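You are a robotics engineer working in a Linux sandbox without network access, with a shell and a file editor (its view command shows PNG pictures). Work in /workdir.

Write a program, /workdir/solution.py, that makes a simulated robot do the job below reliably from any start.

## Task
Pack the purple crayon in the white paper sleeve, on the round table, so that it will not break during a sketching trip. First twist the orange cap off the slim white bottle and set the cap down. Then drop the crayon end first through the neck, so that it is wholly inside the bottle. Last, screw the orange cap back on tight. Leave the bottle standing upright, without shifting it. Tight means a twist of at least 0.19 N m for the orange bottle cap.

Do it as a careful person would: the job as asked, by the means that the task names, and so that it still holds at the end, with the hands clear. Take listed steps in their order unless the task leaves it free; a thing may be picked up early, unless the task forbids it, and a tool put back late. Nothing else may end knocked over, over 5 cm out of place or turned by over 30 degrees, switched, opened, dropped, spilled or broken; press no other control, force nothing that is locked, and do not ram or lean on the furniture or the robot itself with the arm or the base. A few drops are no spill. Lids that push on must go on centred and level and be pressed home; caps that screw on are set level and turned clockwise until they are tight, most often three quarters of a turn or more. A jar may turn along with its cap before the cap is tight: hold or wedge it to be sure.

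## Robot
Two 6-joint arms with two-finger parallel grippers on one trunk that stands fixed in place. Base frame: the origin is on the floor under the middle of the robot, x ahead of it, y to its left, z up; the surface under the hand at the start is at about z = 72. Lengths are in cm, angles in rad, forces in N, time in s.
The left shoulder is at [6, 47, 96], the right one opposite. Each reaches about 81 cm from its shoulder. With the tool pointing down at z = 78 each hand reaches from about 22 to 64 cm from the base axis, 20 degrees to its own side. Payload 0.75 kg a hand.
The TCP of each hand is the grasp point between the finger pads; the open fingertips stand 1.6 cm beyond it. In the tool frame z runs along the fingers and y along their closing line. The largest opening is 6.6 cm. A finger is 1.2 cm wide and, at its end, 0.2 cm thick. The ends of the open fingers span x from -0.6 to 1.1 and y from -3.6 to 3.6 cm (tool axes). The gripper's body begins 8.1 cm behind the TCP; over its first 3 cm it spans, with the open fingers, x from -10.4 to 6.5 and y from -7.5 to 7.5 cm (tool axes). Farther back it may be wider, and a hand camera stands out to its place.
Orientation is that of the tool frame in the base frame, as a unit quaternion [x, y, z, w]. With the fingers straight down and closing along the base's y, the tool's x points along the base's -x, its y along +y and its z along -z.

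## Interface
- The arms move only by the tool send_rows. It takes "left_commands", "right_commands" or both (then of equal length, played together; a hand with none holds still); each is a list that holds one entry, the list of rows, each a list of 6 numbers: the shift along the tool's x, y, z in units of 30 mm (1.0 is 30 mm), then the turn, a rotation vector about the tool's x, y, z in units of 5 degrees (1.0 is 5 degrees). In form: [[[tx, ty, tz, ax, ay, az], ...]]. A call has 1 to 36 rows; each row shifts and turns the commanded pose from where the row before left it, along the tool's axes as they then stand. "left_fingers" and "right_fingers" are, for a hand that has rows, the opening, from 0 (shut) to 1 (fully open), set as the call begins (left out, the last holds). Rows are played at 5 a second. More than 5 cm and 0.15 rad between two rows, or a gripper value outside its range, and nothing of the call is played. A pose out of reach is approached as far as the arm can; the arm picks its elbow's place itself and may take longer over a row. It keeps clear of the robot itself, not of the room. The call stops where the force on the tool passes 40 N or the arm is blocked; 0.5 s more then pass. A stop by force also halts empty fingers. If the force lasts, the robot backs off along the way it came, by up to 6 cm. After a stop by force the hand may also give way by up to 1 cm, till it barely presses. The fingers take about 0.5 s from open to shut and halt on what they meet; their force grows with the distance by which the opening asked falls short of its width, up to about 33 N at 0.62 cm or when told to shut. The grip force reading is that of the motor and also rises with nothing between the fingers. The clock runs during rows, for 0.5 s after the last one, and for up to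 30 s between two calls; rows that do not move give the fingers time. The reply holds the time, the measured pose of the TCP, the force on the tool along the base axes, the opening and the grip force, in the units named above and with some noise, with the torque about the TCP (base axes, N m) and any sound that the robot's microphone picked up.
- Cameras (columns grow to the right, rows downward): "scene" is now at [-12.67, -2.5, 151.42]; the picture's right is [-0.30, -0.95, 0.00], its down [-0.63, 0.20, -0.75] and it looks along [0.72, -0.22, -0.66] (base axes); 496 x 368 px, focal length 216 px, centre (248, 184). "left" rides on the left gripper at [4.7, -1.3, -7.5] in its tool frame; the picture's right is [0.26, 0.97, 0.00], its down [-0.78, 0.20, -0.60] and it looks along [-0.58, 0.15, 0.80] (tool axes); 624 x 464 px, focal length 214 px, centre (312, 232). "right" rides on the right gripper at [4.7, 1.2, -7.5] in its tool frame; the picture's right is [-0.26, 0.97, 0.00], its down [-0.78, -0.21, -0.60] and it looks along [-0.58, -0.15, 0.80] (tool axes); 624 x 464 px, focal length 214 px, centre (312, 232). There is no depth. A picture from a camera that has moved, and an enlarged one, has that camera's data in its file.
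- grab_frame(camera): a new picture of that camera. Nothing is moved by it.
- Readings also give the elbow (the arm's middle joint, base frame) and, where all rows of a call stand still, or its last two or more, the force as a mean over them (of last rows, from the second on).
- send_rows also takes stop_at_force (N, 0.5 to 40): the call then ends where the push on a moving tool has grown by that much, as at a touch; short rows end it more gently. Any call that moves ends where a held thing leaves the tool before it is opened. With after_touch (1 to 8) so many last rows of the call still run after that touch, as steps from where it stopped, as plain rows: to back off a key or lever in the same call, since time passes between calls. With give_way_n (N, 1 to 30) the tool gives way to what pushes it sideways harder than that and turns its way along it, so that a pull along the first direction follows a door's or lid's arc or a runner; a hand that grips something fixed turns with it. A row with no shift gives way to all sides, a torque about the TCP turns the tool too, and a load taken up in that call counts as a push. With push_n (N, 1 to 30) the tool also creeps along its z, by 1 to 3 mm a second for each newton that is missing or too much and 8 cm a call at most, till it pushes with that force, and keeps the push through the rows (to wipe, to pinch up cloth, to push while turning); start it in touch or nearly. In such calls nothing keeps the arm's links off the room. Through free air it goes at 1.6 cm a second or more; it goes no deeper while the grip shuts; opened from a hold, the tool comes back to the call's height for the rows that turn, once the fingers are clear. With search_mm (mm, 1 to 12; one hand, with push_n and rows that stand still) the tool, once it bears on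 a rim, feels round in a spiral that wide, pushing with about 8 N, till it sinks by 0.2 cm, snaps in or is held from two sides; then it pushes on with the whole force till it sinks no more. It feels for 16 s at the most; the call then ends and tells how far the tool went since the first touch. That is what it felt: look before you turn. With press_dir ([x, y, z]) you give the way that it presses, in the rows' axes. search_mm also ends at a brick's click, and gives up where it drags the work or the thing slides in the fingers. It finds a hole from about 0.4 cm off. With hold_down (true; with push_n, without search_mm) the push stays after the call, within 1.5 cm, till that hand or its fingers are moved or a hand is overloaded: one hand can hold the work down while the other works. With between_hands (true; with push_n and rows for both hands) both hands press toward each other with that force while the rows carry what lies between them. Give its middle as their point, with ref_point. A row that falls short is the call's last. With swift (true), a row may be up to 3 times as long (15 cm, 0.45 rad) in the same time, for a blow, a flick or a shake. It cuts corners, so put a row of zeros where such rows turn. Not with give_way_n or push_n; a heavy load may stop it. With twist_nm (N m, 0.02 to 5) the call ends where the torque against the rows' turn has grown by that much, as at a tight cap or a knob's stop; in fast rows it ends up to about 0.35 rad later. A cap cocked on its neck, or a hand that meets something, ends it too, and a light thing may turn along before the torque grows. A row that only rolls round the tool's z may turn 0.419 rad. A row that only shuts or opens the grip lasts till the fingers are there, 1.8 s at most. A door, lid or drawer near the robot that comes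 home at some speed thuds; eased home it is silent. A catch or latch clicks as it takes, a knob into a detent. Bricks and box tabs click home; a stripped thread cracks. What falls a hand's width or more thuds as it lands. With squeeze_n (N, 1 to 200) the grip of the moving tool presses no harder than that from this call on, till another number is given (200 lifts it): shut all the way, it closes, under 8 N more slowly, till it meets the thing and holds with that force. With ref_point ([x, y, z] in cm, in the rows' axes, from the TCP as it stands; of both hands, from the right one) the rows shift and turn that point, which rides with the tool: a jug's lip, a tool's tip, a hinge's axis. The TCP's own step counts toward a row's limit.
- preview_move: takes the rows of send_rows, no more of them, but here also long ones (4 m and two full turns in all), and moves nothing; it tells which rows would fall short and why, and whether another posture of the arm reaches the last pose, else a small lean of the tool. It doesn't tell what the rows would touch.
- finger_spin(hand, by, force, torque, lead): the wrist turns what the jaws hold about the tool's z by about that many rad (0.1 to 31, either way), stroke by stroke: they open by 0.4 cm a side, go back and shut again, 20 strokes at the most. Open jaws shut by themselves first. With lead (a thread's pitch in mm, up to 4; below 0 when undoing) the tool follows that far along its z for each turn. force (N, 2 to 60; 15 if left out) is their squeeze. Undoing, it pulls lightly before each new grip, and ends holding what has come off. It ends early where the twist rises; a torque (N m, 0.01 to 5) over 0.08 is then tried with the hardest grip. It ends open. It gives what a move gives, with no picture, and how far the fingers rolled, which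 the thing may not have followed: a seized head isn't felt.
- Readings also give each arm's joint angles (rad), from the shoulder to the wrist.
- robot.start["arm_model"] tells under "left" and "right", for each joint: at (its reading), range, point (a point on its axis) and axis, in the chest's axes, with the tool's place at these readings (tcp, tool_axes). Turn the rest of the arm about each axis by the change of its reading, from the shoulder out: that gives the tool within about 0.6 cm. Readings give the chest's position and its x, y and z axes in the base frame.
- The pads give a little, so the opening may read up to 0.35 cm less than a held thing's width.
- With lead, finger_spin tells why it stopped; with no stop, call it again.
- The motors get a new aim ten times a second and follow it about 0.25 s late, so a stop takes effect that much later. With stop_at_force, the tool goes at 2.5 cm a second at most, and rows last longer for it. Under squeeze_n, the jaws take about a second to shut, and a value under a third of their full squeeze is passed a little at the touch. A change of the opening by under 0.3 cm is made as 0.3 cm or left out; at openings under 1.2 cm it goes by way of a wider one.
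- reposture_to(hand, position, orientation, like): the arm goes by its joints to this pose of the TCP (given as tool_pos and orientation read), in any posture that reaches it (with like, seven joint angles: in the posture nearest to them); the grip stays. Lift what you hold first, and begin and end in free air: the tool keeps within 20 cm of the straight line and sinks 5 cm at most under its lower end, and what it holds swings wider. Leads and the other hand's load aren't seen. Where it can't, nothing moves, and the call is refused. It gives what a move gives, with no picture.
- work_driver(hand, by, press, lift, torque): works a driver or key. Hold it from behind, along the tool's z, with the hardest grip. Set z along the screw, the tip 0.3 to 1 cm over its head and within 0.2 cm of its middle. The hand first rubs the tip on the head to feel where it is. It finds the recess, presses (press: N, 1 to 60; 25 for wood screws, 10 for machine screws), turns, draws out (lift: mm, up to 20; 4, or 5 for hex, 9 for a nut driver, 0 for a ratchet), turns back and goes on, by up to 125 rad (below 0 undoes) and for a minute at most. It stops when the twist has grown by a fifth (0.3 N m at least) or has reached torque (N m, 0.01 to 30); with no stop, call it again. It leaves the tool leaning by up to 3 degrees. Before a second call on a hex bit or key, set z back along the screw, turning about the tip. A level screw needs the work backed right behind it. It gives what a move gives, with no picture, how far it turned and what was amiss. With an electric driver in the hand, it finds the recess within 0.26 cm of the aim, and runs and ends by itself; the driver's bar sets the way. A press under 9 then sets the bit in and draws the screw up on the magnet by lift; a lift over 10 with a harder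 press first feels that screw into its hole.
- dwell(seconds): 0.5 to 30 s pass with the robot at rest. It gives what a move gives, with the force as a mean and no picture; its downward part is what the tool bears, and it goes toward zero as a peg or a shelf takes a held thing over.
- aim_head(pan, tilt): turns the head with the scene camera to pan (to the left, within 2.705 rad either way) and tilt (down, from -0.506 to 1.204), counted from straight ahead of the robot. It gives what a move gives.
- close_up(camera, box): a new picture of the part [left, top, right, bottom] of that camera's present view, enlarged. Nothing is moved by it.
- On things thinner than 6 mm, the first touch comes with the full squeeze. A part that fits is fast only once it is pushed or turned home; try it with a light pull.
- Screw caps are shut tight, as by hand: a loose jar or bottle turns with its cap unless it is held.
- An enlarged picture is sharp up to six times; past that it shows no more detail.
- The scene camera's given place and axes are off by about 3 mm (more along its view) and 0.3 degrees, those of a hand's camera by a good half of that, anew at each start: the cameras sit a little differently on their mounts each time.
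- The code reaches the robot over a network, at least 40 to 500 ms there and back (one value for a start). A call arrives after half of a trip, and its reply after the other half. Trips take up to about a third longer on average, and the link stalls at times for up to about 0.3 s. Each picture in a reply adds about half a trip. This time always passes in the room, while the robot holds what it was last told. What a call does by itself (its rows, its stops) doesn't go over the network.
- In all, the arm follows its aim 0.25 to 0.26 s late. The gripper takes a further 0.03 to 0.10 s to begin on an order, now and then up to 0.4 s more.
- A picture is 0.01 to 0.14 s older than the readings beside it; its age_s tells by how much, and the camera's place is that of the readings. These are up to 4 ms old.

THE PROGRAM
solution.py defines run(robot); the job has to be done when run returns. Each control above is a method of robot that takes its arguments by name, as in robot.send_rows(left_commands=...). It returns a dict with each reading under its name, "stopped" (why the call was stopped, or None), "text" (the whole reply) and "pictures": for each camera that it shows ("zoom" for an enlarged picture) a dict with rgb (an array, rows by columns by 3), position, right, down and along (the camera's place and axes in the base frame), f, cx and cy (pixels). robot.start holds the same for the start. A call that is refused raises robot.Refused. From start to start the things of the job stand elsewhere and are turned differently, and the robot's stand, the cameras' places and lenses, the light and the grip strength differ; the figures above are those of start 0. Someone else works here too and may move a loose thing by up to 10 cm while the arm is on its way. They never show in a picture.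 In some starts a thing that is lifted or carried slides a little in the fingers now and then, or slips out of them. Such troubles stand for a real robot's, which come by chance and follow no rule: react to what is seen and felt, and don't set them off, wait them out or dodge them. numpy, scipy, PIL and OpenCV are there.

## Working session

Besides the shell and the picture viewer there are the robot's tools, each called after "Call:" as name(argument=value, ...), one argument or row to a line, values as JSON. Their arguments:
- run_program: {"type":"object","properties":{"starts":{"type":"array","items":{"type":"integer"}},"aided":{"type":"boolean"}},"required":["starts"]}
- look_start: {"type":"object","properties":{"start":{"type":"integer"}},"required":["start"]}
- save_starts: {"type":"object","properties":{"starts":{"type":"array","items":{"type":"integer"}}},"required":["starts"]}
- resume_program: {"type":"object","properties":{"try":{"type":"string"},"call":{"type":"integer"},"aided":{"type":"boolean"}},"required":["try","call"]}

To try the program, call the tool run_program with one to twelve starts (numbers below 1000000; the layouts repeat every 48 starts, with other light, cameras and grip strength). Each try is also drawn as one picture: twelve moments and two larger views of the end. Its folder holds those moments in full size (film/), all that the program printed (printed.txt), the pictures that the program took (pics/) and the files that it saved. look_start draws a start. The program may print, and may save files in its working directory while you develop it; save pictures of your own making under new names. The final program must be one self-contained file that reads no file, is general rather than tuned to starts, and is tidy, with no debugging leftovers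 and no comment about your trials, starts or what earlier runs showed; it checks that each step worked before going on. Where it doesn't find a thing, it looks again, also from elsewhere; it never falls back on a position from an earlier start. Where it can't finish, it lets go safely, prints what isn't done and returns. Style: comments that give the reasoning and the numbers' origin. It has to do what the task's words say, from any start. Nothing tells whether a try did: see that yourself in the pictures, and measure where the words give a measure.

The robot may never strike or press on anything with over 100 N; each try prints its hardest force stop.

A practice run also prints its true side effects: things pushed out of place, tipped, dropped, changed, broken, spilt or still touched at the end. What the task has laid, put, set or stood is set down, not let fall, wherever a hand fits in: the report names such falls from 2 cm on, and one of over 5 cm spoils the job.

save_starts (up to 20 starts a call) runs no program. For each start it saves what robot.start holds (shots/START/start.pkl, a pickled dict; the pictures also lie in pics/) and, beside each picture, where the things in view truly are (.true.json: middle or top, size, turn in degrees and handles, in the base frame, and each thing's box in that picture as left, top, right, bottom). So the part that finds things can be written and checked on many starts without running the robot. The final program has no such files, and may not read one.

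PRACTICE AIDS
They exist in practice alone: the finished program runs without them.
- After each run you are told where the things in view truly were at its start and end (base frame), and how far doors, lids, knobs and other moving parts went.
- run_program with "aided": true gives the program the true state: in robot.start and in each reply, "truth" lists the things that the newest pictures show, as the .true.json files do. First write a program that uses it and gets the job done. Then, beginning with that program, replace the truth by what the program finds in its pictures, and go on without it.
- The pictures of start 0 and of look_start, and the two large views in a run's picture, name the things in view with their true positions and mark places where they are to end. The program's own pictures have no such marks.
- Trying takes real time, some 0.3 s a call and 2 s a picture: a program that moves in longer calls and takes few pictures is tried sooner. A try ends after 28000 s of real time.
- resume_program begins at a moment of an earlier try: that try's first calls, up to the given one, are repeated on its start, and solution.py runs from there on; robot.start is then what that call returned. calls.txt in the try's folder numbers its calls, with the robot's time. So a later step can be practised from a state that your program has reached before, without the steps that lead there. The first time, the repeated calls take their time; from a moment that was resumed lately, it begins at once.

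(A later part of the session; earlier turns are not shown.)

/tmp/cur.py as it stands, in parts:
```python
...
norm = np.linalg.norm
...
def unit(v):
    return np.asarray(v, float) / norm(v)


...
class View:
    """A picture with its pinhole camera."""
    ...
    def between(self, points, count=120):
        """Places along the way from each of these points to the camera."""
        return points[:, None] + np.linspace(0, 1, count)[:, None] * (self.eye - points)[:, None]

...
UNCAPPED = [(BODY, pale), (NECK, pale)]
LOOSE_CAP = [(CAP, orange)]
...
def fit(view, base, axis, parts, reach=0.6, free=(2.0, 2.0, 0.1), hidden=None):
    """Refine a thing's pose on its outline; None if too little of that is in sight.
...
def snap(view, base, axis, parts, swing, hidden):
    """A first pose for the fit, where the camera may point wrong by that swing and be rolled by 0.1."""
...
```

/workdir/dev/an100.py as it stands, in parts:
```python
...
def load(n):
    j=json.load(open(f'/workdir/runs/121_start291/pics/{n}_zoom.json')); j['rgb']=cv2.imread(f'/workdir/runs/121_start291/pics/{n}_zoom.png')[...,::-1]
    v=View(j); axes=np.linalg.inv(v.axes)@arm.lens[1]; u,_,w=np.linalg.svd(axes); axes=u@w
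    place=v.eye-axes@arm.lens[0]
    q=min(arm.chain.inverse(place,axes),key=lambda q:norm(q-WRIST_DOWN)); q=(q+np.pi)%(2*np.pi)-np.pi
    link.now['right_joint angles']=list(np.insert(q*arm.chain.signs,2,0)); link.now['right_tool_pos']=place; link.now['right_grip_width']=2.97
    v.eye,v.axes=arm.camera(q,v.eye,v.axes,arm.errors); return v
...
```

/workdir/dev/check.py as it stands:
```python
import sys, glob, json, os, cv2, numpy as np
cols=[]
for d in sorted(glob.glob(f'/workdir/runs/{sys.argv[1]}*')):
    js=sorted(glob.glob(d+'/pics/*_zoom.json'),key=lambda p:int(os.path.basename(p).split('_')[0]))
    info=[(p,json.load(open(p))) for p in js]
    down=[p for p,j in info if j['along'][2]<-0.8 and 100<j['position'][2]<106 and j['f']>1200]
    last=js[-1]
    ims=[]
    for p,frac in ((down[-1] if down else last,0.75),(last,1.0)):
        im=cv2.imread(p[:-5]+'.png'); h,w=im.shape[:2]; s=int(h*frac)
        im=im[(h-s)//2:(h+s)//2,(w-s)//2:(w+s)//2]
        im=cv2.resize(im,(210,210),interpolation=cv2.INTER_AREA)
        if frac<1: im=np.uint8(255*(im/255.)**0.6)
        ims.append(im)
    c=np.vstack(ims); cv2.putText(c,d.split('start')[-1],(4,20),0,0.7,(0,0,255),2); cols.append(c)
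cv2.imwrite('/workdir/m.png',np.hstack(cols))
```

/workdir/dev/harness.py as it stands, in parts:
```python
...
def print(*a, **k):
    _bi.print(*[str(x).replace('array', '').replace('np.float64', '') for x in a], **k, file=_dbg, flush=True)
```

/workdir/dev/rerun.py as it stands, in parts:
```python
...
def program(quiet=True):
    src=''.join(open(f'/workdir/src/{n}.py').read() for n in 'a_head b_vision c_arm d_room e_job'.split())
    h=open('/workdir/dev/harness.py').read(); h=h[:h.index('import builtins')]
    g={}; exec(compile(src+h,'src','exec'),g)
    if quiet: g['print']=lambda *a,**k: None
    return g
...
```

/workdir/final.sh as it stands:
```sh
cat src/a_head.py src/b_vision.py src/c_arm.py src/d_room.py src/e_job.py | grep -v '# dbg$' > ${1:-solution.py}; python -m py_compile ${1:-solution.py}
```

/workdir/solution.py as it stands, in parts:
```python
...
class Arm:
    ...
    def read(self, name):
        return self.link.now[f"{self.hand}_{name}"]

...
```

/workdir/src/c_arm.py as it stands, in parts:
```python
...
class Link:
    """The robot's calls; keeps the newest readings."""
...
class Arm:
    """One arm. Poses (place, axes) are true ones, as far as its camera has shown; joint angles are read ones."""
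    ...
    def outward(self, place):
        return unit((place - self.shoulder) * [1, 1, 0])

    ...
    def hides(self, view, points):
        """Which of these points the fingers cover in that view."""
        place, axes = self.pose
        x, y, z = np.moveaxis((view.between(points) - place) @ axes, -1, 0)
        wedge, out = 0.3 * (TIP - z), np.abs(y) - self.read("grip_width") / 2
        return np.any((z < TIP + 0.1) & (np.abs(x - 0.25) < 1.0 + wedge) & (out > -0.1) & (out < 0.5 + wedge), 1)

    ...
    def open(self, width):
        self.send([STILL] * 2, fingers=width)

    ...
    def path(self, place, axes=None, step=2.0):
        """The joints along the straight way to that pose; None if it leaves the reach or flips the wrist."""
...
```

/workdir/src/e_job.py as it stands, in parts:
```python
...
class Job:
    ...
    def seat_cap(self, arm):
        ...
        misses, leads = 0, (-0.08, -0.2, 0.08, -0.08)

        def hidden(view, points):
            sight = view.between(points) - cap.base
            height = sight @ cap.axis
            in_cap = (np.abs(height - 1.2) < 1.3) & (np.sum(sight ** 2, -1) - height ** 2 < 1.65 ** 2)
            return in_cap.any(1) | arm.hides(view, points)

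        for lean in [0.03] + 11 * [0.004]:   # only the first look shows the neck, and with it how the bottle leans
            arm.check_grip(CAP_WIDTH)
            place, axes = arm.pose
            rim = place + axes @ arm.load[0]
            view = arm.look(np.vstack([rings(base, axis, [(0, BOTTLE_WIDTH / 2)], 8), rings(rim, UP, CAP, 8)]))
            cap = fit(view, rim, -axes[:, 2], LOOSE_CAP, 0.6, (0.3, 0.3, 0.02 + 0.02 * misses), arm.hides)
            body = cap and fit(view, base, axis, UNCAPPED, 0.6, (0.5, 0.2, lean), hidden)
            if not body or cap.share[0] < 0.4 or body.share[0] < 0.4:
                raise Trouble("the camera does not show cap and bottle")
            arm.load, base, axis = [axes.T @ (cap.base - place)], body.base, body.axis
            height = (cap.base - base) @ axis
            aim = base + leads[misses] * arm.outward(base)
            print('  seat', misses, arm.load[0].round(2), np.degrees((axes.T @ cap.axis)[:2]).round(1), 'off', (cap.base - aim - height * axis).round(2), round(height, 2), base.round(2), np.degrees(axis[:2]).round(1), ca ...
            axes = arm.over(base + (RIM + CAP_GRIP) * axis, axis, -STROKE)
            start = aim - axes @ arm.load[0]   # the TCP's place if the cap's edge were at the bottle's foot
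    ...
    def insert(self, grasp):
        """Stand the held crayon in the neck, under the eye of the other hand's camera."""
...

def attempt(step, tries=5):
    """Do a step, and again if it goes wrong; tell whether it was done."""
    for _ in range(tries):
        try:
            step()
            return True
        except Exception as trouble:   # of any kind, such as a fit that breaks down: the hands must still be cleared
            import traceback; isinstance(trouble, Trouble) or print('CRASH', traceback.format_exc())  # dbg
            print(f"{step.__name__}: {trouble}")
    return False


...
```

```bash
cd /workdir && cat > dev/an103.py <<'E'
import sys; sys.path.insert(0,'/workdir/dev')
import pickle, time, cv2, numpy as np
from rerun import program
g=program(); globals().update({k:v for k,v in g.items() if k not in('print','__name__')})
cases=pickle.load(open('/workdir/dev/firstlooks.pkl','rb'))
rng=np.random.default_rng(int(sys.argv[1])); res={}
t0=time.time()
for name,h,pic,now,start in cases[int(sys.argv[1])::2]:
    class R: pass
    R.start=dict(start,pictures=now['pictures']); link=Link(R); arm=Arm(link,h); link.now.update(now)
    v=View(pic); place,axes=arm.pose
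    cap=fit(v,place+axes@[0,0,1.9],-axes[:,2],LOOSE_CAP,0.6,(0.3,0.3,0.02),arm.hides)
    if not cap or cap.share[0]<0.6: continue
    def hidden(view, points):
        sight = view.between(points) - cap.base
        height = sight @ cap.axis
        in_cap = (np.abs(height - 1.2) < 1.3) & (np.sum(sight ** 2, -1) - height ** 2 < 1.65 ** 2)
        return in_cap.any(1) | arm.hides(view, points)
    ax0=-axes[:,2]; b0=place+2*arm.outward(place)-20.4*ax0
    c=[fit(v,*snap(v,b0,ax0,UNCAPPED,s,hidden),UNCAPPED,r,(0.7,0.7,0.03),hidden) for s,r in((0.1,0.6),(0.1,1.2))]+[fit(v,b0,ax0,UNCAPPED,r,(0.7,0.7,0.03),hidden) for r in(0.6,1.2)]
    ref=max(filter(None,c),key=lambda s:s.share.sum())
    if ref.share.min()<0.45: print('no ref',name,ref.share.round(2)); continue
    mouth=ref.base+15*ref.axis
    for t in range(4):
        b=ref.base+rng.normal(0,[0.35,0.35,0.15]); a=unit(ref.axis+rng.normal(0,0.012,3))
        f=lambda b,a,r: fit(v,b,a,UNCAPPED,r,(0.5,0.2,0.03),hidden)
        o={'0.6':f(b,a,0.6),'0.9':f(b,a,0.9),'1.2':f(b,a,1.2),'snap':f(*snap(v,b,a,UNCAPPED,0.1,hidden),0.6)}
        o['best(0.6,1.2)']=max(filter(None,(o['0.6'],o['1.2'])),key=lambda s:s.share.sum())
        o['best(0.6,snap)']=max(filter(None,(o['0.6'],o['snap'])),key=lambda s:s.share.sum())
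        o['best(1.2,snap)']=max(filter(None,(o['1.2'],o['snap'])),key=lambda s:s.share.sum())
        for k,s in o.items():
            res.setdefault(k,[]).append((norm((s.base+15*s.axis-mouth)[:2]),*s.share) if s else (9,0,0))
    if time.time()-t0>520: break
for k,r in res.items():
    r=np.array(r); bad=r[:,0]>0.2
    print(f'{k:16s} n={len(r)} >0.2cm: {bad.sum()}  >0.35: {(r[:,0]>0.35).sum()}  median {np.median(r[:,0]):.3f}  neck share of bad', np.sort(r[bad,2]).round(2)[-8:], 'of good', np.sort(r[~bad,2]).round(2)[:5])
E
export OMP_NUM_THREADS=1; (python dev/an103.py 0 > a0.txt 2>&1 &) ; python dev/an103.py 1 > a1.txt 2>&1; sleep 8; cat a0.txt a1.txt
```

```text
0.6              n=296 >0.2cm: 9  >0.35: 9  median 0.010  neck share of bad [0.15 0.33 0.38 0.4  0.42 0.43 0.54 0.61] of good [0.44 0.48 0.49 0.49 0.49]
0.9              n=296 >0.2cm: 1  >0.35: 1  median 0.010  neck share of bad [0.57] of good [0.44 0.47 0.49 0.51 0.51]
1.2              n=296 >0.2cm: 0  >0.35: 0  median 0.010  neck share of bad [] of good [0.48 0.48 0.5  0.5  0.5 ]
snap             n=296 >0.2cm: 0  >0.35: 0  median 0.011  neck share of bad [] of good [0.48 0.49 0.5  0.5  0.5 ]
best(0.6,1.2)    n=296 >0.2cm: 0  >0.35: 0  median 0.010  neck share of bad [] of good [0.51 0.53 0.53 0.53 0.55]
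best(0.6,snap)   n=296 >0.2cm: 0  >0.35: 0  median 0.011  neck share of bad [] of good [0.54 0.54 0.55 0.55 0.55]
best(1.2,snap)   n=296 >0.2cm: 0  >0.35: 0  median 0.010  neck share of bad [] of good [0.53 0.53 0.53 0.54 0.54]
0.6              n=288 >0.2cm: 14  >0.35: 14  median 0.010  neck share of bad [0.23 0.31 0.33 0.35 0.37 0.37 0.41 0.51] of good [0.47 0.48 0.48 0.48 0.49]
0.9              n=288 >0.2cm: 2  >0.35: 2  median 0.009  neck share of bad [0.33 0.43] of good [0.48 0.5  0.5  0.51 0.51]
1.2              n=288 >0.2cm: 1  >0.35: 1  median 0.009  neck share of bad [0.11] of good [0.48 0.48 0.49 0.5  0.51]
snap             n=288 >0.2cm: 1  >0.35: 1  median 0.011  neck share of bad [0.48] of good [0.48 0.48 0.48 0.49 0.49]
best(0.6,1.2)    n=288 >0.2cm: 1  >0.35: 1  median 0.009  neck share of bad [0.11] of good [0.48 0.5  0.5  0.51 0.52]
best(0.6,snap)   n=288 >0.2cm: 1  >0.35: 1  median 0.010  neck share of bad [0.48] of good [0.48 0.48 0.49 0.5  0.52]
best(1.2,snap)   n=288 >0.2cm: 0  >0.35: 0  median 0.010  neck share of bad [] of good [0.52 0.53 0.54 0.54 0.54]
```

```bash
cd /workdir && python - <<'E'
import glob,re,numpy as np
W=[];S=[]
for f in sorted(glob.glob('runs/*/dbg.txt'))[-130:]:
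    prev=None
    for l in open(f):
        n=lambda: [float(x) for x in re.findall(r'-?\d+\.\d*',l)]
        if l.startswith('  watch') and len(n())==5: W.append((f.split('/')[1],*n()))
        if l.startswith('  see') and len(n())==7: S.append((f.split('/')[1],*n()))
w=np.array([x[1:] for x in W]); print('watch',len(w),'shift pct',np.percentile(np.linalg.norm(w[:,:3],axis=1),[50,90,99,100]).round(2),'share mean pct',np.percentile(w[:,3:].mean(1),[0,1,5,50]).round(2))
for x in W:
    if np.mean(x[4:])<0.6: print(x)
s=np.array([x[1:] for x in S]); print('see',len(s),'shift pct',np.percentile(np.linalg.norm(s[:,:3],axis=1),[50,90,99,100]).round(2),'cap share',np.percentile(s[:,5],[0,1,5,50]).round(2),'body',np.percentile(s[:,6],[0,1,5,50]).round(2))
for x in S:
    if x[6]<0.7 or x[7]<0.4: print(x)
E
```

```text
watch 554 shift pct [0.24 0.48 0.79 0.83] share mean pct [0.53 0.62 0.78 0.88]
('062_start155', -0.08, 0.13, 0.0, 0.71, 0.36)
('068_start195', 0.3, -0.27, 0.1, 0.84, 0.29)
('080_start93', 0.25, -0.36, -0.18, 0.88, 0.31)
see 286 shift pct [0.26 0.51 1.03 1.11] cap share [0.53 0.67 0.76 1.  ] body [0.   0.   0.21 0.68]
('061_start127', 0.26, 0.03, 0.19, 0.1, 0.0, 0.91, 0.0)
('061_start144', 0.48, 0.12, 0.29, -2.5, -0.9, 0.73, 0.21)
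('061_start146', 0.5, -0.02, 0.17, -2.3, -0.2, 0.76, 0.26)
('062_start148', 0.05, 0.05, 0.44, 0.0, 0.3, 0.91, 0.35)
('062_start153', -0.06, -0.32, 0.0, -0.1, 1.0, 0.82, 0.11)
('063_start147', -0.11, 0.13, 0.28, 0.3, 0.4, 0.94, 0.33)
('063_start151', 0.17, 0.24, 0.34, 0.1, 0.2, 0.92, 0.0)
('063_start152', -0.13, -0.06, -0.01, 0.5, 0.5, 0.89, 0.0)
('063_start153', -0.15, -0.26, 0.05, 0.3, 1.0, 0.78, 0.24)
('063_start1633', -0.11, -0.13, -0.04, 0.1, 0.6, 0.64, 0.5)
('064_start1458', 0.01, -0.67, -0.15, 0.6, 1.1, 0.53, 0.38)
('064_start1458', 0.31, 0.17, 0.4, -1.0, -0.4, 0.67, 0.55)
('064_start1497', 0.04, 0.06, -0.18, 0.0, -0.2, 0.54, 0.83)
('064_start157', 0.26, 0.2, 0.2, -0.2, -0.3, 0.87, 0.0)
('064_start158', 0.03, 0.19, 0.19, -0.2, -0.1, 0.93, 0.0)
('064_start161', 0.47, 0.38, 0.32, 0.3, 0.1, 0.93, 0.0)
('065_start165', 0.53, 0.0, 0.19, -2.5, -0.9, 0.71, 0.13)
('065_start167', 0.67, 0.14, 0.32, -2.9, -0.4, 0.8, 0.13)
('065_start168', 0.91, -0.15, 0.33, -3.1, 0.4, 0.74, 0.15)
('065_start169', 0.31, -0.04, 0.01, -1.5, -0.0, 0.86, 0.17)
('065_start171', 0.49, -0.01, 0.25, -1.5, -0.5, 0.76, 0.28)
('066_start78', -0.05, 0.12, 0.15, -0.1, 0.6, 0.92, 0.36)
('067_start172', 0.26, 0.03, 0.24, 0.2, 0.4, 0.89, 0.0)
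('067_start173', 0.94, 0.11, 0.37, -3.2, -0.4, 0.9, 0.31)
('068_start194', 0.5, -0.07, 0.09, -2.9, -0.5, 0.81, 0.38)
('069_start204', 0.32, 0.17, 0.23, 0.1, -0.1, 1.0, 0.0)
('069_start208', 0.49, 0.11, 0.26, -2.9, -0.6, 0.88, 0.37)
('070_start205', 0.73, 0.2, 0.29, -3.0, -1.1, 0.87, 0.35)
('080_start88', 0.93, -0.02, 0.6, -3.0, -0.2, 0.99, 0.31)
('080_start89', -0.07, -0.09, 0.35, -1.4, 0.7, 1.0, 0.35)
('083_start134', 1.05, 0.21, 0.25, -3.2, 0.0, 0.89, 0.21)
('084_start136', 0.85, 0.01, 0.4, -2.7, -0.2, 0.95, 0.35)
('104_start21', -0.07, 0.18, 0.5, 0.2, 0.3, 1.0, 0.0)
('126_start291', -0.26, -0.22, 0.29, -0.5, 0.8, 0.98, 0.32)
```

```bash
cd /workdir && for r in 083_start134 084_start136 080_start88 070_start205 065_start168; do echo == $r; grep -B1 -A12 -m1 "^  see" runs/$r/dbg.txt | cut -c1-210; done
```

```text
== 083_start134
  travel right [ 0.7   0.55  1.21 -0.04  1.38  2.8 ] stops 2 1.2 [4.  2.8 1.8 4. ]
  see (([1.05, 0.21, 0.25]), ([-3.2,  0. ]), ([0.89, 0.21]))
    settle right [ 0.05 -0.22  0.23] [ 0.06 -0.15 -0.19]
  see (([ 0.03, -0.26, -0.09]), ([-0.4,  0.6]), ([0.97, 0.7 ]))
    settle right [-0.13  0.03 -0.13] [-0.09  0.02  0.09]
#73 cap right t 102.5 pos [ 47.05 -13.72  87.36] F [-9.5, -8.8, 0.3] M [0.18, -0.23, 0.03] w 2.94 32.1 q [0.707, 0.698, 0.0, 1.134, -0.059, 1.304, 2.8]
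   truth [('empty ', [47.0, -13.7, 79.8], -38.0, 1), ('orange', [46.9, -13.6, 86.9], -38.0, 1), ('crayon', [40.5, -10.4, 72.4], -153.0, 0)]
#80 broke right t 113.0 pos [ 47.08 -13.71  87.34] F [0.7, 0.7, 0.1] M [-0.26, 0.15, -0.06] w 2.92 32.2 q [0.705, 0.702, 0.0, 1.129, -0.052, 1.309, 1.803]
   truth [('empty ', [47.0, -13.7, 79.7], -38.0, 2), ('orange', [46.9, -13.6, 86.9], 18.0, 2), ('crayon', [40.5, -10.4, 72.4], -153.0, 0)]
#85 undone right t 124.2 pos [ 47.15 -13.69  87.75] F [5.4, 5.1, -0.1] M [-0.28, 0.2, -0.03] w 2.92 32.1 q [0.705, 0.702, 0.0, 1.117, -0.058, 1.323, -2.791]
   truth [('empty ', [46.9, -13.7, 79.6], -38.0, 1), ('orange', [46.9, -13.6, 87.2], -33.0, 1), ('crayon', [40.5, -10.4, 72.4], -153.0, 0)]
#87 lifted right t 126.7 pos [ 47.18 -13.66  88.76] F [-6.4, -4.9, -4.3] M [0.18, -0.24, 0.01] w 2.92 32.7 q [0.705, 0.696, 0.0, 1.093, -0.056, 1.356, -2.793]
#87  left t 126.7 pos [ 46.97 -13.98  81.36] F [-1.7, 1.6, 0.4] M [0.02, 0.03, 0.01] w 2.6 31.9 q [0.988, 1.147, 0.0, 1.094, -0.028, -0.56, -0.017]
   truth [('empty ', [46.9, -13.7, 79.6], -38.0, 1), ('orange', [46.9, -13.6, 88.2], -33.0, 1), ('crayon', [40.5, -10.4, 72.4], -153.0, 0)]
== 084_start136
  travel right [ 0.72  0.42  1.43 -0.05  1.31  2.8 ] stops 2 1.2 [4.  2.8 1.9 4. ]
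  see (([0.85, 0.01, 0.4 ]), ([-2.7, -0.2]), ([0.95, 0.35]))
    settle right [ 0.09 -0.05 -0.09] [-0.23 -0.25 -0.18]
  see (([ 0.18, -0.1 ,  0.02]), ([-0.6,  0.1]), ([1.  , 0.75]))
    settle right [ 0.01 -0.04 -0.12] [-0.07  0.09  0.07]
#77 cap right t 93.2 pos [ 42.9  -15.46  87.58] F [5.7, 3.2, 0.4] M [-0.13, 0.38, -0.03] w 2.97 31.7 q [0.721, 0.559, 0.0, 1.384, -0.061, 1.211, 2.8]
   truth [('empty ', [43.2, -15.6, 79.8], -126.0, 1), ('orange', [43.1, -15.5, 86.9], -126.0, 1), ('crayon', [40.0, -1.3, 72.4], 51.0, 0)]
#84 broke right t 102.8 pos [ 42.75 -15.44  87.43] F [-5.3, -3.5, -6.2] M [0.42, -0.42, -0.09] w 2.97 32.1 q [0.723, 0.557, 0.0, 1.393, -0.058, 1.204, 1.808]
   truth [('empty ', [43.0, -15.6, 79.6], -122.0, 1), ('orange', [42.9, -15.5, 86.7], -69.0, 1), ('crayon', [40.0, -1.3, 72.4], 51.0, 0)]
#89 undone right t 113.4 pos [ 42.65 -15.44  87.96] F [-6.6, -5.1, -6.5] M [0.38, -0.27, -0.07] w 2.93 31.5 q [0.724, 0.555, 0.0, 1.377, -0.058, 1.232, -2.801]
   truth [('empty ', [43.0, -15.5, 79.6], -122.0, 1), ('orange', [43.0, -15.6, 87.2], -109.0, 1), ('crayon', [40.0, -1.3, 72.4], 51.0, 0)]
#91 lifted right t 115.4 pos [ 42.72 -15.46  89.15] F [6.1, 5.7, -0.8] M [0.02, -0.14, 0.03] w 2.93 32.0 q [0.724, 0.539, 0.0, 1.361, -0.059, 1.258, -2.801]
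#91  left t 115.4 pos [ 42.84 -15.43  81.51] F [-1.7, 2.5, 1.1] M [-0.04, -0.03, -0.01] w 2.66 32.2 q [1.04, 1.162, 0.0, 1.089, -0.058, -0.513, -0.054]
   truth [('empty ', [43.0, -15.5, 79.6], -122.0, 1), ('orange', [43.0, -15.6, 88.4], -109.0, 1), ('crayon', [40.0, -1.3, 72.4], 51.0, 0)]
== 080_start88
  travel right [ 0.72  0.41  1.44 -0.05  1.3   2.8 ] stops 2 1.2 [4.  2.8 1.8 4. ]
  see (([ 0.93, -0.02,  0.6 ]), ([-3. , -0.2]), ([0.99, 0.31]))
    settle right [ 0.04  0.04 -0.09] [0.05 0.11 0.03]
  see (([ 0.27, -0.03,  0.1 ]), ([-1. ,  0.1]), ([1.  , 0.75]))
    settle right [-0.02 -0.02 -0.06] [ 0.05  0.18 -0.14]
#73 cap right t 91.5 pos [ 42.69 -16.45  87.93] F [4.8, 5.2, 0.7] M [-0.2, 0.08, -0.01] w 2.97 32.4 q [0.723, 0.545, 0.0, 1.398, -0.059, 1.204, 2.8]
   truth [('empty ', [43.0, -15.7, 79.9], -126.0, 1), ('orange', [42.9, -15.7, 87.0], -126.0, 1), ('crayon', [40.0, -1.3, 72.4], 51.0, 0)]
#80 broke right t 101.3 pos [ 42.26 -16.05  87.81] F [-0.1, 2.8, 0.1] M [-0.19, 0.4, -0.13] w 2.97 32.8 q [0.733, 0.545, 0.0, 1.403, -0.052, 1.201, 1.805]
   truth [('empty ', [42.5, -15.3, 79.7], -102.0, 1), ('orange', [42.4, -15.3, 86.8], -68.0, 1), ('crayon', [40.0, -1.3, 72.4], 51.0, 0)]
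#85 undone right t 112.5 pos [ 42.23 -16.05  88.2 ] F [-1.5, 1.9, -5.0] M [0.4, -0.13, -0.02] w 2.94 33.3 q [0.735, 0.543, 0.0, 1.393, -0.054, 1.218, -2.798]
   truth [('empty ', [42.6, -15.2, 79.6], -103.0, 1), ('orange', [42.6, -15.2, 87.1], -108.0, 2), ('crayon', [40.0, -1.3, 72.4], 51.0, 0)]
#87 lifted right t 114.6 pos [ 42.21 -16.05  89.38] F [-3.0, -2.8, -3.0] M [0.13, -0.2, 0.04] w 2.94 32.1 q [0.735, 0.525, 0.0, 1.379, -0.054, 1.248, -2.796]
#87  left t 114.6 pos [ 42.61 -16.48  81.48] F [0.0, 1.0, 0.9] M [-0.01, -0.05, -0.03] w 2.55 26.8 q [1.042, 1.154, 0.0, 1.093, -0.051, -0.501, -0.056]
   truth [('empty ', [42.6, -15.2, 79.6], -103.0, 1), ('orange', [42.5, -15.2, 88.3], -108.0, 2), ('crayon', [40.0, -1.3, 72.4], 51.0, 0)]
== 070_start205
  travel right [0.78 0.48 1.33 0.03 1.34 2.8 ] stops 2 1.2 [4.  2.8 2.3 4.  4. ]
  see (([0.73, 0.2 , 0.29]), ([-3. , -1.1]), ([0.87, 0.35]))
    settle right [ 0.19 -0.01  0.15] [ 0.02 -0.16 -0.16]
  see (([ 0.24,  0.06, -0.01]), ([-1. , -0.4]), ([1.  , 0.77]))
    settle right [ 0.04 -0.05  0.19] [ 0.17 -0.08 -0.12]
#53 cap right t 57.0 pos [ 40.89 -10.66  87.76] F [-3.7, -3.9, -0.8] M [0.12, -0.33, -0.02] w 2.94 32.7 q [0.782, 0.593, 0.0, 1.309, 0.017, 1.225, 2.798]
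   truth [('empty ', [41.6, -10.9, 79.7], -142.0, 1), ('orange', [41.5, -11.0, 86.8], -142.0, 1), ('crayon', [48.8, 3.0, 72.4], -17.0, 0)]
#58 broke right t 63.3 pos [ 40.75 -10.7   87.64] F [-9.8, -9.0, -0.1] M [0.35, -0.36, -0.03] w 2.94 33.2 q [0.782, 0.592, 0.0, 1.314, 0.019, 1.222, 2.204]
   truth [('empty ', [41.4, -11.0, 79.5], -142.0, 1), ('orange', [41.3, -11.0, 86.7], -108.0, 1), ('crayon', [48.8, 3.0, 72.4], -17.0, 0)]
#63 undone right t 73.5 pos [ 40.69 -10.7   87.99] F [-2.6, -2.1, -2.9] M [0.04, -0.07, -0.08] w 2.94 33.0 q [0.784, 0.59, 0.0, 1.306, 0.019, 1.239, -2.796]
   truth [('empty ', [41.4, -11.0, 79.5], -143.0, 1), ('orange', [41.3, -11.0, 87.0], -148.0, 1), ('crayon', [48.8, 3.0, 72.4], -17.0, 0)]
#65 lifted right t 75.4 pos [ 40.63 -10.82  88.87] F [0.2, 0.8, -2.4] M [-0.08, 0.22, 0.0] w 2.94 32.8 q [0.784, 0.581, 0.0, 1.292, 0.017, 1.269, -2.796]
#65  left t 75.4 pos [ 40.8  -10.62  81.21] F [-0.3, 1.0, 1.2] M [0.02, -0.07, -0.04] w 2.73 31.9 q [1.031, 1.03, 0.0, 1.4, -0.047, -0.712, 0.024]
   truth [('empty ', [41.4, -11.0, 79.5], -143.0, 1), ('orange', [41.2, -11.1, 87.9], -148.0, 1), ('crayon', [48.8, 3.0, 72.4], -17.0, 0)]
== 065_start168
  travel right [ 0.7   0.32  1.58 -0.02  1.25  2.8 ] stops 2 1.2 [4.  2.8 1.9 4.  4. ]
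  see (([ 0.91, -0.15,  0.33]), ([-3.1,  0.4]), ([0.74, 0.15]))
    settle right [-0.11 -0.07  0.1 ] [ 0.08 -0.04 -0.28]
  see (([ 0.07, -0.06, -0.02]), ([-0.3,  0.2]), ([0.85, 0.59]))
    settle right [ 0.01 -0.02 -0.01] [ 0.08 -0.2   0.15]
#72 cap right t 99.1 pos [ 40.82 -17.28  87.57] F [2.8, 3.1, 0.0] M [-0.26, 0.32, -0.03] w 2.98 32.9 q [0.705, 0.461, 0.0, 1.548, -0.023, 1.134, 2.798]
   truth [('empty ', [41.1, -17.6, 79.7], 180.0, 0), ('orange', [41.1, -17.6, 86.8], 179.0, 0), ('crayon', [42.6, 10.4, 72.4], 154.0, 0)]
#77 broke right t 106.2 pos [ 40.64 -17.22  87.41] F [-8.1, -5.1, -0.1] M [0.41, -0.36, 0.04] w 2.98 32.7 q [0.705, 0.461, 0.0, 1.552, -0.014, 1.131, 2.203]
   truth [('empty ', [40.9, -17.5, 79.5], -175.0, 0), ('orange', [40.9, -17.5, 86.7], -147.0, 0), ('crayon', [42.6, 10.4, 72.4], 154.0, 0)]
#82 undone right t 118.3 pos [ 40.67 -17.26  87.85] F [-4.4, -2.8, -6.0] M [0.18, -0.3, 0.01] w 2.94 33.7 q [0.707, 0.459, 0.0, 1.539, -0.021, 1.154, -2.805]
   truth [('empty ', [41.0, -17.5, 79.5], -175.0, 0), ('orange', [40.9, -17.5, 87.0], 174.0, 0), ('crayon', [42.6, 10.4, 72.4], 154.0, 0)]
#84 lifted right t 120.8 pos [ 40.73 -17.2   88.98] F [2.0, 1.1, -1.6] M [0.14, -0.07, 0.04] w 2.94 33.0 q [0.707, 0.447, 0.0, 1.518, -0.023, 1.189, -2.803]
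#84  left t 120.8 pos [ 40.78 -17.29  81.49] F [-0.4, -0.3, 0.3] M [-0.05, -0.06, -0.05] w 2.65 32.9 q [1.072, 1.162, 0.0, 1.079, -0.003, -0.543, -0.079]
   truth [('empty ', [40.9, -17.5, 79.5], -175.0, 0), ('orange', [41.0, -17.5, 88.1], 174.0, 0), ('crayon', [42.6, 10.4, 72.4], 154.0, 0)]
```

```bash
cd /workdir && python - <<'E'
p='src/e_job.py'; s=open(p).read()
a="""        for lean in [0.03] + 11 * [0.004]:   # only the first look shows the neck, and with it how the bottle leans
"""
b="""        # only the first look shows the neck, and with it how the bottle leans; the holder may have shifted it by 1 cm
        for reach, lean in [(1.2, 0.03)] + 11 * [(0.6, 0.004)]:
"""
assert s.count(a)==1; s=s.replace(a,b)
a="fit(view, base, axis, UNCAPPED, 0.6, (0.5, 0.2, lean), hidden)"; assert s.count(a)==1
s=s.replace(a,"fit(view, base, axis, UNCAPPED, reach, (0.5, 0.2, lean), hidden)")
a="def attempt(step, tries=5):"; assert s.count(a)==1; s=s.replace(a,"def attempt(step, tries=8):")
open(p,'w').write(s)
E
sh final.sh && diff old/solution_final5.py solution.py; awk 'length>120' solution.py | wc -l; grep -c dbg solution.py; md5sum solution.py; cp solution.py old/solution_final6.py; cp -r src old/src_final6
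```

```text
1372c1372,1373
<         for lean in [0.03] + 11 * [0.004]:   # only the first look shows the neck, and with it how the bottle leans
---
>         # only the first look shows the neck, and with it how the bottle leans; the holder may have shifted it by 1 cm
>         for reach, lean in [(1.2, 0.03)] + 11 * [(0.6, 0.004)]:
1378c1379
<             body = cap and fit(view, base, axis, UNCAPPED, 0.6, (0.5, 0.2, lean), hidden)
---
>             body = cap and fit(view, base, axis, UNCAPPED, reach, (0.5, 0.2, lean), hidden)
1673c1674
< def attempt(step, tries=5):
---
> def attempt(step, tries=8):
0
0
df53b50399f796fc37337c8fdf5472a9  solution.py
```

Call:
run_program(
  starts=[303,304,305,306,307,308,309,310,311,312,313,339],
)

```text
start 303: the program ran to its end; ended at 276 s after 205 calls; force stops 0; side effects: none; picture: runs/127_start303/film.png
truly, at the start (base frame, cm): empty varnish bottle middle [43.6, 7.9, 79.5], turned -22.0 degrees; crayon middle [35.6, 19.9, 72.4], turned 106.0 degrees; orange bottle cap middle [43.6, 7.9, 86.6], turned -22.0 degrees; white bottle cap middle [54.5, -12.1, 73.1], turned -90.0 degrees; narrow white paintbrush middle [41.1, 46.8, 79.2], turned -112.0 degrees; black round paintbrush middle [46.4, 48.4, 84.4], turned -108.0 degrees; capped round paintbrush middle [46.3, 50.4, 85.7], turned -102.0 degrees; fine round paintbrush middle [45.8, 49.3, 83.2], turned -85.0 degrees; wide white paintbrush middle [43.2, 48.9, 79.3], turned -93.0 degrees; wide orange flat paintbrush middle [38.4, 54.1, 83.9], turned -62.0 degrees
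truly, at the end (base frame, cm): empty varnish bottle middle [43.7, 8.0, 79.5], turned -15.0 degrees; crayon middle [43.7, 7.8, 77.0], turned -64.0 degrees; wide orange flat paintbrush middle [38.4, 54.1, 83.9], turned -62.0 degrees; narrow white paintbrush middle [41.1, 46.8, 79.2], turned -112.0 degrees; dark flat paintbrush middle [40.5, 54.2, 83.5], turned -70.0 degrees; capped round paintbrush middle [46.3, 50.4, 85.7], turned -102.0 degrees; black round paintbrush middle [46.4, 48.4, 84.4], turned -108.0 degrees; small dark flat paintbrush middle [40.7, 53.3, 81.7], turned -69.0 degrees; medium flat paintbrush middle [42.0, 53.1, 82.1], turned -54.0 degrees; wide white paintbrush middle [43.2, 48.9, 79.3], turned -93.0 degrees; orange round paintbrush middle [45.0, 52.0, 84.0], turned -97.0 degrees; red brush pot middle [40.8, 48.6, 77.0], turned -90.0 degrees; orange bottle cap middle [43.7, 8.0, 86.6], turned 93.0 degrees; dark putty eraser middle [55.8, 41.8, 72.9]
Done.

start 304: the program ran to its end; ended at 324 s after 244 calls; force stops 0; side effects: none; picture: runs/127_start304/film.png
truly, at the start (base frame, cm): empty varnish bottle middle [47.0, -26.9, 79.5], turned 22.0 degrees; crayon middle [40.4, 5.2, 72.4], turned -135.0 degrees; orange bottle cap middle [47.0, -26.9, 86.6], turned 22.0 degrees; white bottle cap middle [26.4, -43.6, 73.1], turned -135.0 degrees; water tub middle [36.2, -62.5, 78.2], turned -153.0 degrees; paint tube middle [51.1, -52.1, 72.7], turned 130.0 degrees
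truly, at the end (base frame, cm): empty varnish bottle middle [47.0, -26.9, 79.5], turned 21.0 degrees; crayon middle [46.7, -26.9, 77.0], turned 31.0 degrees; orange bottle cap middle [47.0, -26.9, 86.6], turned 130.0 degrees; white bottle cap middle [26.4, -43.6, 73.1], turned -135.0 degrees; water tub middle [36.2, -62.5, 78.2], turned -153.0 degrees; paint tube middle [51.1, -52.1, 72.7], turned 130.0 degrees
truly, parts that move: charcoal box tray slides from 0 (shut) to 82 (open) mm: 0 at the start, 0 to 0 on the way, 0 at the end
Done.

start 305: the program ran to its end; ended at 294 s after 235 calls; force stops 0; side effects: none; picture: runs/127_start305/film.png
truly, at the start (base frame, cm): empty varnish bottle middle [44.5, -10.5, 79.5], turned -29.0 degrees; crayon middle [32.9, -6.2, 72.4], turned -58.0 degrees; orange bottle cap middle [44.5, -10.5, 86.6], turned -29.0 degrees; white bottle cap middle [26.4, -43.6, 73.1], turned -135.0 degrees; narrow white paintbrush middle [58.6, 7.6, 79.2], turned -157.0 degrees; wide orange flat paintbrush middle [61.9, 14.6, 83.9], turned -107.0 degrees; black round paintbrush middle [63.5, 4.9, 84.4], turned -153.0 degrees; capped round paintbrush middle [64.9, 6.4, 85.7], turned -147.0 degrees; wide white paintbrush middle [61.6, 7.6, 79.3], turned -138.0 degrees; fine round paintbrush middle [63.8, 6.0, 83.2], turned -130.0 degrees; dark flat paintbrush middle [63.4, 13.2, 83.5], turned -115.0 degrees; brown round paintbrush middle [64.2, 6.4, 82.8], turned -130.0 degrees; small dark flat paintbrush middle [62.9, 12.4, 81.7], turned -114.0 degrees; medium flat paintbrush middle [63.7, 11.4, 82.1], turned -99.0 degrees; orange round paintbrush middle [65.0, 8.5, 84.0], turned -142.0 degrees; red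 brush pot middle [59.7, 9.0, 77.0], turned -135.0 degrees
truly, at the end (base frame, cm): empty varnish bottle middle [44.5, -10.8, 79.5], turned -29.0 degrees; crayon middle [44.4, -10.8, 77.0], turned -91.0 degrees; white bottle cap middle [26.4, -43.6, 73.1], turned -135.0 degrees; water tub middle [36.2, -62.5, 78.2], turned -153.0 degrees; orange bottle cap middle [44.5, -10.8, 86.6], turned 86.0 degrees; paint tube middle [51.1, -52.1, 72.7], turned 130.0 degrees
truly, parts that move: charcoal box tray slides from 0 (shut) to 82 (open) mm: 0 at the start, 0 to 0 on the way, 0 at the end
pack: the crayon is not where it was
pack: the right fingers read 1.75 cm on a thing of 0.84 cm
Done.

start 306: the program ran to its end; ended at 349 s after 252 calls; force stops 0; side effects: none; picture: runs/127_start306/film.png
truly, at the start (base frame, cm): empty varnish bottle middle [56.4, -24.7, 79.5], turned 24.0 degrees; crayon middle [50.2, 5.9, 72.4], turned 136.0 degrees; orange bottle cap middle [56.4, -24.7, 86.6], turned 24.0 degrees; white bottle cap middle [33.5, -43.6, 73.1], turned -135.0 degrees
truly, at the end (base frame, cm): empty varnish bottle middle [56.7, -24.7, 79.5], turned 25.0 degrees; crayon middle [56.7, -24.8, 77.0], turned -32.0 degrees; white bottle cap middle [33.5, -43.6, 73.1], turned -135.0 degrees; orange bottle cap middle [56.7, -24.7, 86.6], turned 134.0 degrees; water tub middle [43.3, -62.5, 78.2], turned -153.0 degrees
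truly, parts that move: charcoal box tray slides from 0 (shut) to 82 (open) mm: 0 at the start, 0 to 0 on the way, 0 at the end
Done.

start 307: the program ran to its end; ended at 333 s after 221 calls; force stops 0; side effects: none; picture: runs/127_start307/film.png
truly, at the start (base frame, cm): empty varnish bottle middle [36.3, -16.1, 79.5], turned 129.0 degrees; crayon middle [45.2, 4.0, 72.4], turned -52.0 degrees; orange bottle cap middle [36.3, -16.1, 86.6], turned 129.0 degrees; white bottle cap middle [33.5, -43.6, 73.1], turned -135.0 degrees; narrow white paintbrush middle [65.7, 7.6, 79.2], turned -157.0 degrees
truly, at the end (base frame, cm): empty varnish bottle middle [36.6, -15.9, 79.5], turned 122.0 degrees; crayon middle [36.5, -15.8, 76.9], turned 77.0 degrees; orange bottle cap middle [36.6, -15.9, 86.6], turned -108.0 degrees; white bottle cap middle [33.5, -43.6, 73.1], turned -135.0 degrees; water tub middle [43.3, -62.5, 78.2], turned -153.0 degrees
Done.

start 308: the program ran to its end; ended at 416 s after 247 calls; force stops 0; side effects: none; picture: runs/127_start308/film.png
truly, at the start (base frame, cm): empty varnish bottle middle [55.9, -9.8, 79.5], turned 86.0 degrees; crayon middle [36.1, -5.4, 72.4], turned -148.0 degrees; orange bottle cap middle [55.9, -9.8, 86.6], turned 86.0 degrees
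truly, at the end (base frame, cm): empty varnish bottle middle [56.1, -9.8, 79.5], turned 85.0 degrees; crayon middle [56.4, -9.6, 77.0], turned 41.0 degrees; white bottle cap middle [33.5, -43.6, 73.1], turned -135.0 degrees; water tub middle [43.3, -62.5, 78.2], turned -153.0 degrees
Done.

start 309: the program ran to its end; ended at 418 s after 290 calls; force stops 0; side effects: none; picture: runs/127_start309/film.png
truly, at the start (base frame, cm): empty varnish bottle middle [47.9, -16.8, 79.5], turned 144.0 degrees; crayon middle [56.6, -4.6, 72.4], turned -154.0 degrees; orange bottle cap middle [47.9, -16.8, 86.6], turned 144.0 degrees; narrow white paintbrush middle [62.2, 11.1, 79.2], turned -157.0 degrees; black round paintbrush middle [67.0, 8.5, 84.4], turned -153.0 degrees; white bottle cap middle [30.0, -40.0, 73.1], turned -135.0 degrees; capped round paintbrush middle [68.4, 10.0, 85.7], turned -147.0 degrees
truly, at the end (base frame, cm): empty varnish bottle middle [48.0, -16.6, 79.5], turned 151.0 degrees; crayon middle [48.0, -16.3, 77.0], turned 43.0 degrees; white bottle cap middle [30.0, -40.0, 73.1], turned -135.0 degrees; orange bottle cap middle [48.0, -16.6, 86.6], turned -106.0 degrees; water tub middle [39.7, -59.0, 78.2], turned -153.0 degrees
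truly, parts that move: charcoal box tray slides from 0 (shut) to 82 (open) mm: 0 at the start, 0 to 0 on the way, 0 at the end
pack: the crayon is not where it was
Done.

start 310: the program ran to its end; ended at 356 s after 273 calls; force stops 0; side effects: none; picture: runs/127_start310/film.png
truly, at the start (base frame, cm): empty varnish bottle middle [33.7, -10.5, 79.5], turned -160.0 degrees; crayon middle [43.7, -0.8, 72.4], turned 30.0 degrees; orange bottle cap middle [33.7, -10.5, 86.6], turned -160.0 degrees; white bottle cap middle [30.0, -40.0, 73.1], turned -135.0 degrees; tube cap middle [58.2, -45.5, 73.1], turned 130.0 degrees; water tub middle [39.7, -59.0, 78.2], turned -153.0 degrees; paint tube middle [54.6, -48.5, 72.7], turned 130.0 degrees; tube cap middle [59.8, -47.3, 73.1], turned 130.0 degrees; paint tube middle [56.2, -50.3, 72.7], turned 130.0 degrees; paint tube middle [65.2, -38.9, 72.7], turned 131.0 degrees; paint tube middle [57.8, -52.0, 72.7], turned 130.0 degrees; tube cap middle [68.8, -35.8, 73.1], turned 131.0 degrees; paint tube middle [66.6, -40.8, 72.7], turned 131.0 degrees; paint tube middle [59.1, -54.0, 72.7], turned 130.0 degrees; paint tube middle [68.3, -42.4, 72.7], turned 131.0 degrees; narrow white paintbrush middle [62.2, 11.1, 79.2], turned -157.0 degrees
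truly, at the end (base frame, cm): empty varnish bottle middle [33.7, -10.2, 79.5], turned -140.0 degrees; crayon middle [33.7, -10.2, 76.9], turned 118.0 degrees; white bottle cap middle [30.0, -40.0, 73.1], turned -135.0 degrees; orange bottle cap middle [33.7, -10.2, 86.6], turned -61.0 degrees; water tub middle [39.7, -59.0, 78.2], turned -153.0 degrees; paint tube middle [54.6, -48.5, 72.7], turned 130.0 degrees
truly, parts that move: charcoal box tray slides from 0 (shut) to 82 (open) mm: 0 at the start, 0 to 0 on the way, 0 at the end
pack: the crayon is not where it was
Done.

start 311: the program ran to its end; ended at 323 s after 241 calls; force stops 0; side effects: none; picture: runs/127_start311/film.png
truly, at the start (base frame, cm): empty varnish bottle middle [56.6, -12.5, 79.5], turned 24.0 degrees; crayon middle [38.1, 7.1, 72.4], turned -179.0 degrees; orange bottle cap middle [56.6, -12.5, 86.6], turned 24.0 degrees; white bottle cap middle [30.0, -40.0, 73.1], turned -135.0 degrees; tube cap middle [58.2, -45.5, 73.1], turned 130.0 degrees; water tub middle [39.7, -59.0, 78.2], turned -153.0 degrees; paint tube middle [54.6, -48.5, 72.7], turned 130.0 degrees; paint tube middle [56.2, -50.3, 72.7], turned 130.0 degrees; narrow white paintbrush middle [62.2, 11.1, 79.2], turned -157.0 degrees; paint tube middle [65.2, -38.9, 72.7], turned 131.0 degrees; paint tube middle [57.8, -52.0, 72.7], turned 130.0 degrees; paint tube middle [66.6, -40.8, 72.7], turned 131.0 degrees; black round paintbrush middle [67.0, 8.5, 84.4], turned -153.0 degrees; wide orange flat paintbrush middle [65.4, 18.1, 83.9], turned -107.0 degrees
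truly, at the end (base frame, cm): empty varnish bottle middle [56.7, -12.4, 79.5], turned 26.0 degrees; crayon middle [56.7, -12.7, 77.0], turned 69.0 degrees; white bottle cap middle [30.0, -40.0, 73.1], turned -135.0 degrees; water tub middle [39.7, -59.0, 78.2], turned -153.0 degrees; orange bottle cap middle [56.7, -12.4, 86.6], turned 118.0 degrees; paint tube middle [54.6, -48.5, 72.7], turned 130.0 degrees
truly, parts that move: charcoal box tray slides from 0 (shut) to 82 (open) mm: 0 at the start, 0 to 0 on the way, 0 at the end
Done.

start 312: the program ran to its end; ended at 319 s after 241 calls; force stops 0; side effects: none; picture: runs/127_start312/film.png
truly, at the start (base frame, cm): empty varnish bottle middle [43.7, -20.8, 79.5], turned 170.0 degrees; crayon middle [42.6, 10.4, 72.4], turned 154.0 degrees; orange bottle cap middle [43.7, -20.8, 86.6], turned 170.0 degrees; white bottle cap middle [30.0, -40.0, 73.1], turned -135.0 degrees; narrow white paintbrush middle [62.2, 11.1, 79.2], turned -157.0 degrees; black round paintbrush middle [67.0, 8.5, 84.4], turned -153.0 degrees; capped round paintbrush middle [68.4, 10.0, 85.7], turned -147.0 degrees; wide orange flat paintbrush middle [65.4, 18.2, 83.9], turned -107.0 degrees; wide white paintbrush middle [65.2, 11.2, 79.3], turned -138.0 degrees
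truly, at the end (base frame, cm): empty varnish bottle middle [43.9, -20.6, 79.5], turned 179.0 degrees; crayon middle [44.0, -20.6, 77.0], turned -32.0 degrees; white bottle cap middle [30.0, -40.0, 73.1], turned -135.0 degrees; orange bottle cap middle [43.9, -20.6, 86.6], turned -77.0 degrees; water tub middle [39.8, -59.0, 78.2], turned -153.0 degrees; paint tube middle [54.6, -48.5, 72.7], turned 130.0 degrees
truly, parts that move: charcoal box tray slides from 0 (shut) to 82 (open) mm: 0 at the start, 0 to 0 on the way, 0 at the end
Done.

start 313: the program ran to its end; ended at 411 s after 261 calls; force stops 0; side effects: none; picture: runs/127_start313/film.png
truly, at the start (base frame, cm): empty varnish bottle middle [40.7, -22.3, 79.5], turned 52.0 degrees; crayon middle [44.1, -4.0, 72.4], turned 51.0 degrees; orange bottle cap middle [40.7, -22.3, 86.6], turned 52.0 degrees; wide orange flat paintbrush middle [61.9, 14.6, 83.9], turned -107.0 degrees; white bottle cap middle [26.4, -43.6, 73.1], turned -135.0 degrees
truly, at the end (base frame, cm): empty varnish bottle middle [40.9, -22.1, 79.5], turned 58.0 degrees; crayon middle [41.0, -22.4, 77.0], turned 114.0 degrees; orange bottle cap middle [40.9, -22.1, 86.6], turned 163.0 degrees; white bottle cap middle [26.4, -43.6, 73.1], turned -135.0 degrees; water tub middle [36.2, -62.5, 78.2], turned -153.0 degrees; paint tube middle [51.1, -52.1, 72.7], turned 130.0 degrees; tube cap middle [54.7, -49.0, 73.1], turned 130.0 degrees; paint tube middle [52.7, -53.8, 72.7], turned 130.0 degrees
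truly, parts that move: charcoal box tray slides from 0 (shut) to 82 (open) mm: 0 at the start, 0 to 0 on the way, 0 at the end
Done.

start 339: the program ran to its end; ended at 485 s after 287 calls; force stops 0; side effects: none; picture: runs/127_start339/film.png
truly, at the start (base frame, cm): empty varnish bottle middle [58.6, -25.4, 79.5], turned -101.0 degrees; crayon middle [49.1, 6.8, 72.4], turned -151.0 degrees; orange bottle cap middle [58.6, -25.4, 86.6], turned -101.0 degrees; white bottle cap middle [33.5, -43.6, 73.1], turned -135.0 degrees; water tub middle [43.3, -62.5, 78.2], turned -153.0 degrees; paint tube middle [58.1, -52.1, 72.7], turned 130.0 degrees; tube cap middle [61.8, -49.0, 73.1], turned 130.0 degrees
truly, at the end (base frame, cm): empty varnish bottle middle [58.9, -25.4, 79.5], turned -106.0 degrees; crayon middle [58.8, -25.2, 77.0], turned -105.0 degrees; white bottle cap middle [33.5, -43.6, 73.1], turned -135.0 degrees; water tub middle [43.3, -62.5, 78.2], turned -153.0 degrees; orange bottle cap middle [58.9, -25.4, 86.6], turned -32.0 degrees
truly, parts that move: charcoal box tray slides from 0 (shut) to 82 (open) mm: 0 at the start, 0 to 0 on the way, 0 at the end
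pack: the crayon is not where it was
Done.
```

```bash
cd /workdir && python dev/check.py 127 && cat dev/untwist.py && ls runs/127_start305/pics | grep png | tr '\n' ' '; echo; grep -l "untwist\|twist back" runs/*/dbg.txt | head
```

```text
_job = [None]; _init = Job.__init__
def init(self, robot):
    _init(self, robot); _job[0] = self
Job.__init__ = init
_tighten = Job.tighten
def tighten(self, arm):
    turned = _tighten(self, arm)
    self.regrip(arm, 1.0)
    arm.nudge(-0.5 * UP)
    out = []
    for i in range(30):
        arm.roll(-0.03, 0.03)
        out.append(arm.read('moment')[2])
    print('UNTWIST', out); tr(self.link, 1)
    raise SystemExit
Job.tighten = tighten
_run = run
def run(robot):
    robot=Rec(robot)
    try: _run(robot)
    except SystemExit: pass
    finally: robot.save()
000_left.png 000_right.png 000_scene.png 003_zoom.png 004_zoom.png 005_zoom.png 006_zoom.png 007_scene.png 009_zoom.png 011_zoom.png 014_zoom.png 016_zoom.png 018_zoom.png 021_zoom.png 024_zoom.png 027_zoom.png 029_zoom.png 031_zoom.png 034_zoom.png 036_zoom.png 038_zoom.png 042_zoom.png 043_zoom.png 044_scene.png 047_zoom.png 055_zoom.png 057_zoom.png 100_zoom.png 101_zoom.png 102_zoom.png 103_zoom.png 104_zoom.png 105_zoom.png 106_zoom.png 107_zoom.png 108_zoom.png 109_scene.png 111_zoom.png 113_zoom.png 117_zoom.png 118_zoom.png 119_zoom.png 120_zoom.png 121_zoom.png 122_zoom.png 123_zoom.png 124_scene.png 126_zoom.png 128_zoom.png 143_zoom.png 144_zoom.png 145_zoom.png 146_zoom.png 147_zoom.png 148_zoom.png 149_zoom.png 150_scene.png 152_zoom.png 154_zoom.png 172_zoom.png 174_zoom.png 176_zoom.png 180_zoom.png 182_zoom.png 193_zoom.png 194_zoom.png 198_zoom.png 200_zoom.png 201_zoom.png 202_zoom.png 203_scene.png 206_zoom.png 207_zoom.png 214_zoom.png 216_zoom.png 223_zoom.png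 225_zoom.png 266_zoom.png 267_zoom.png 
```

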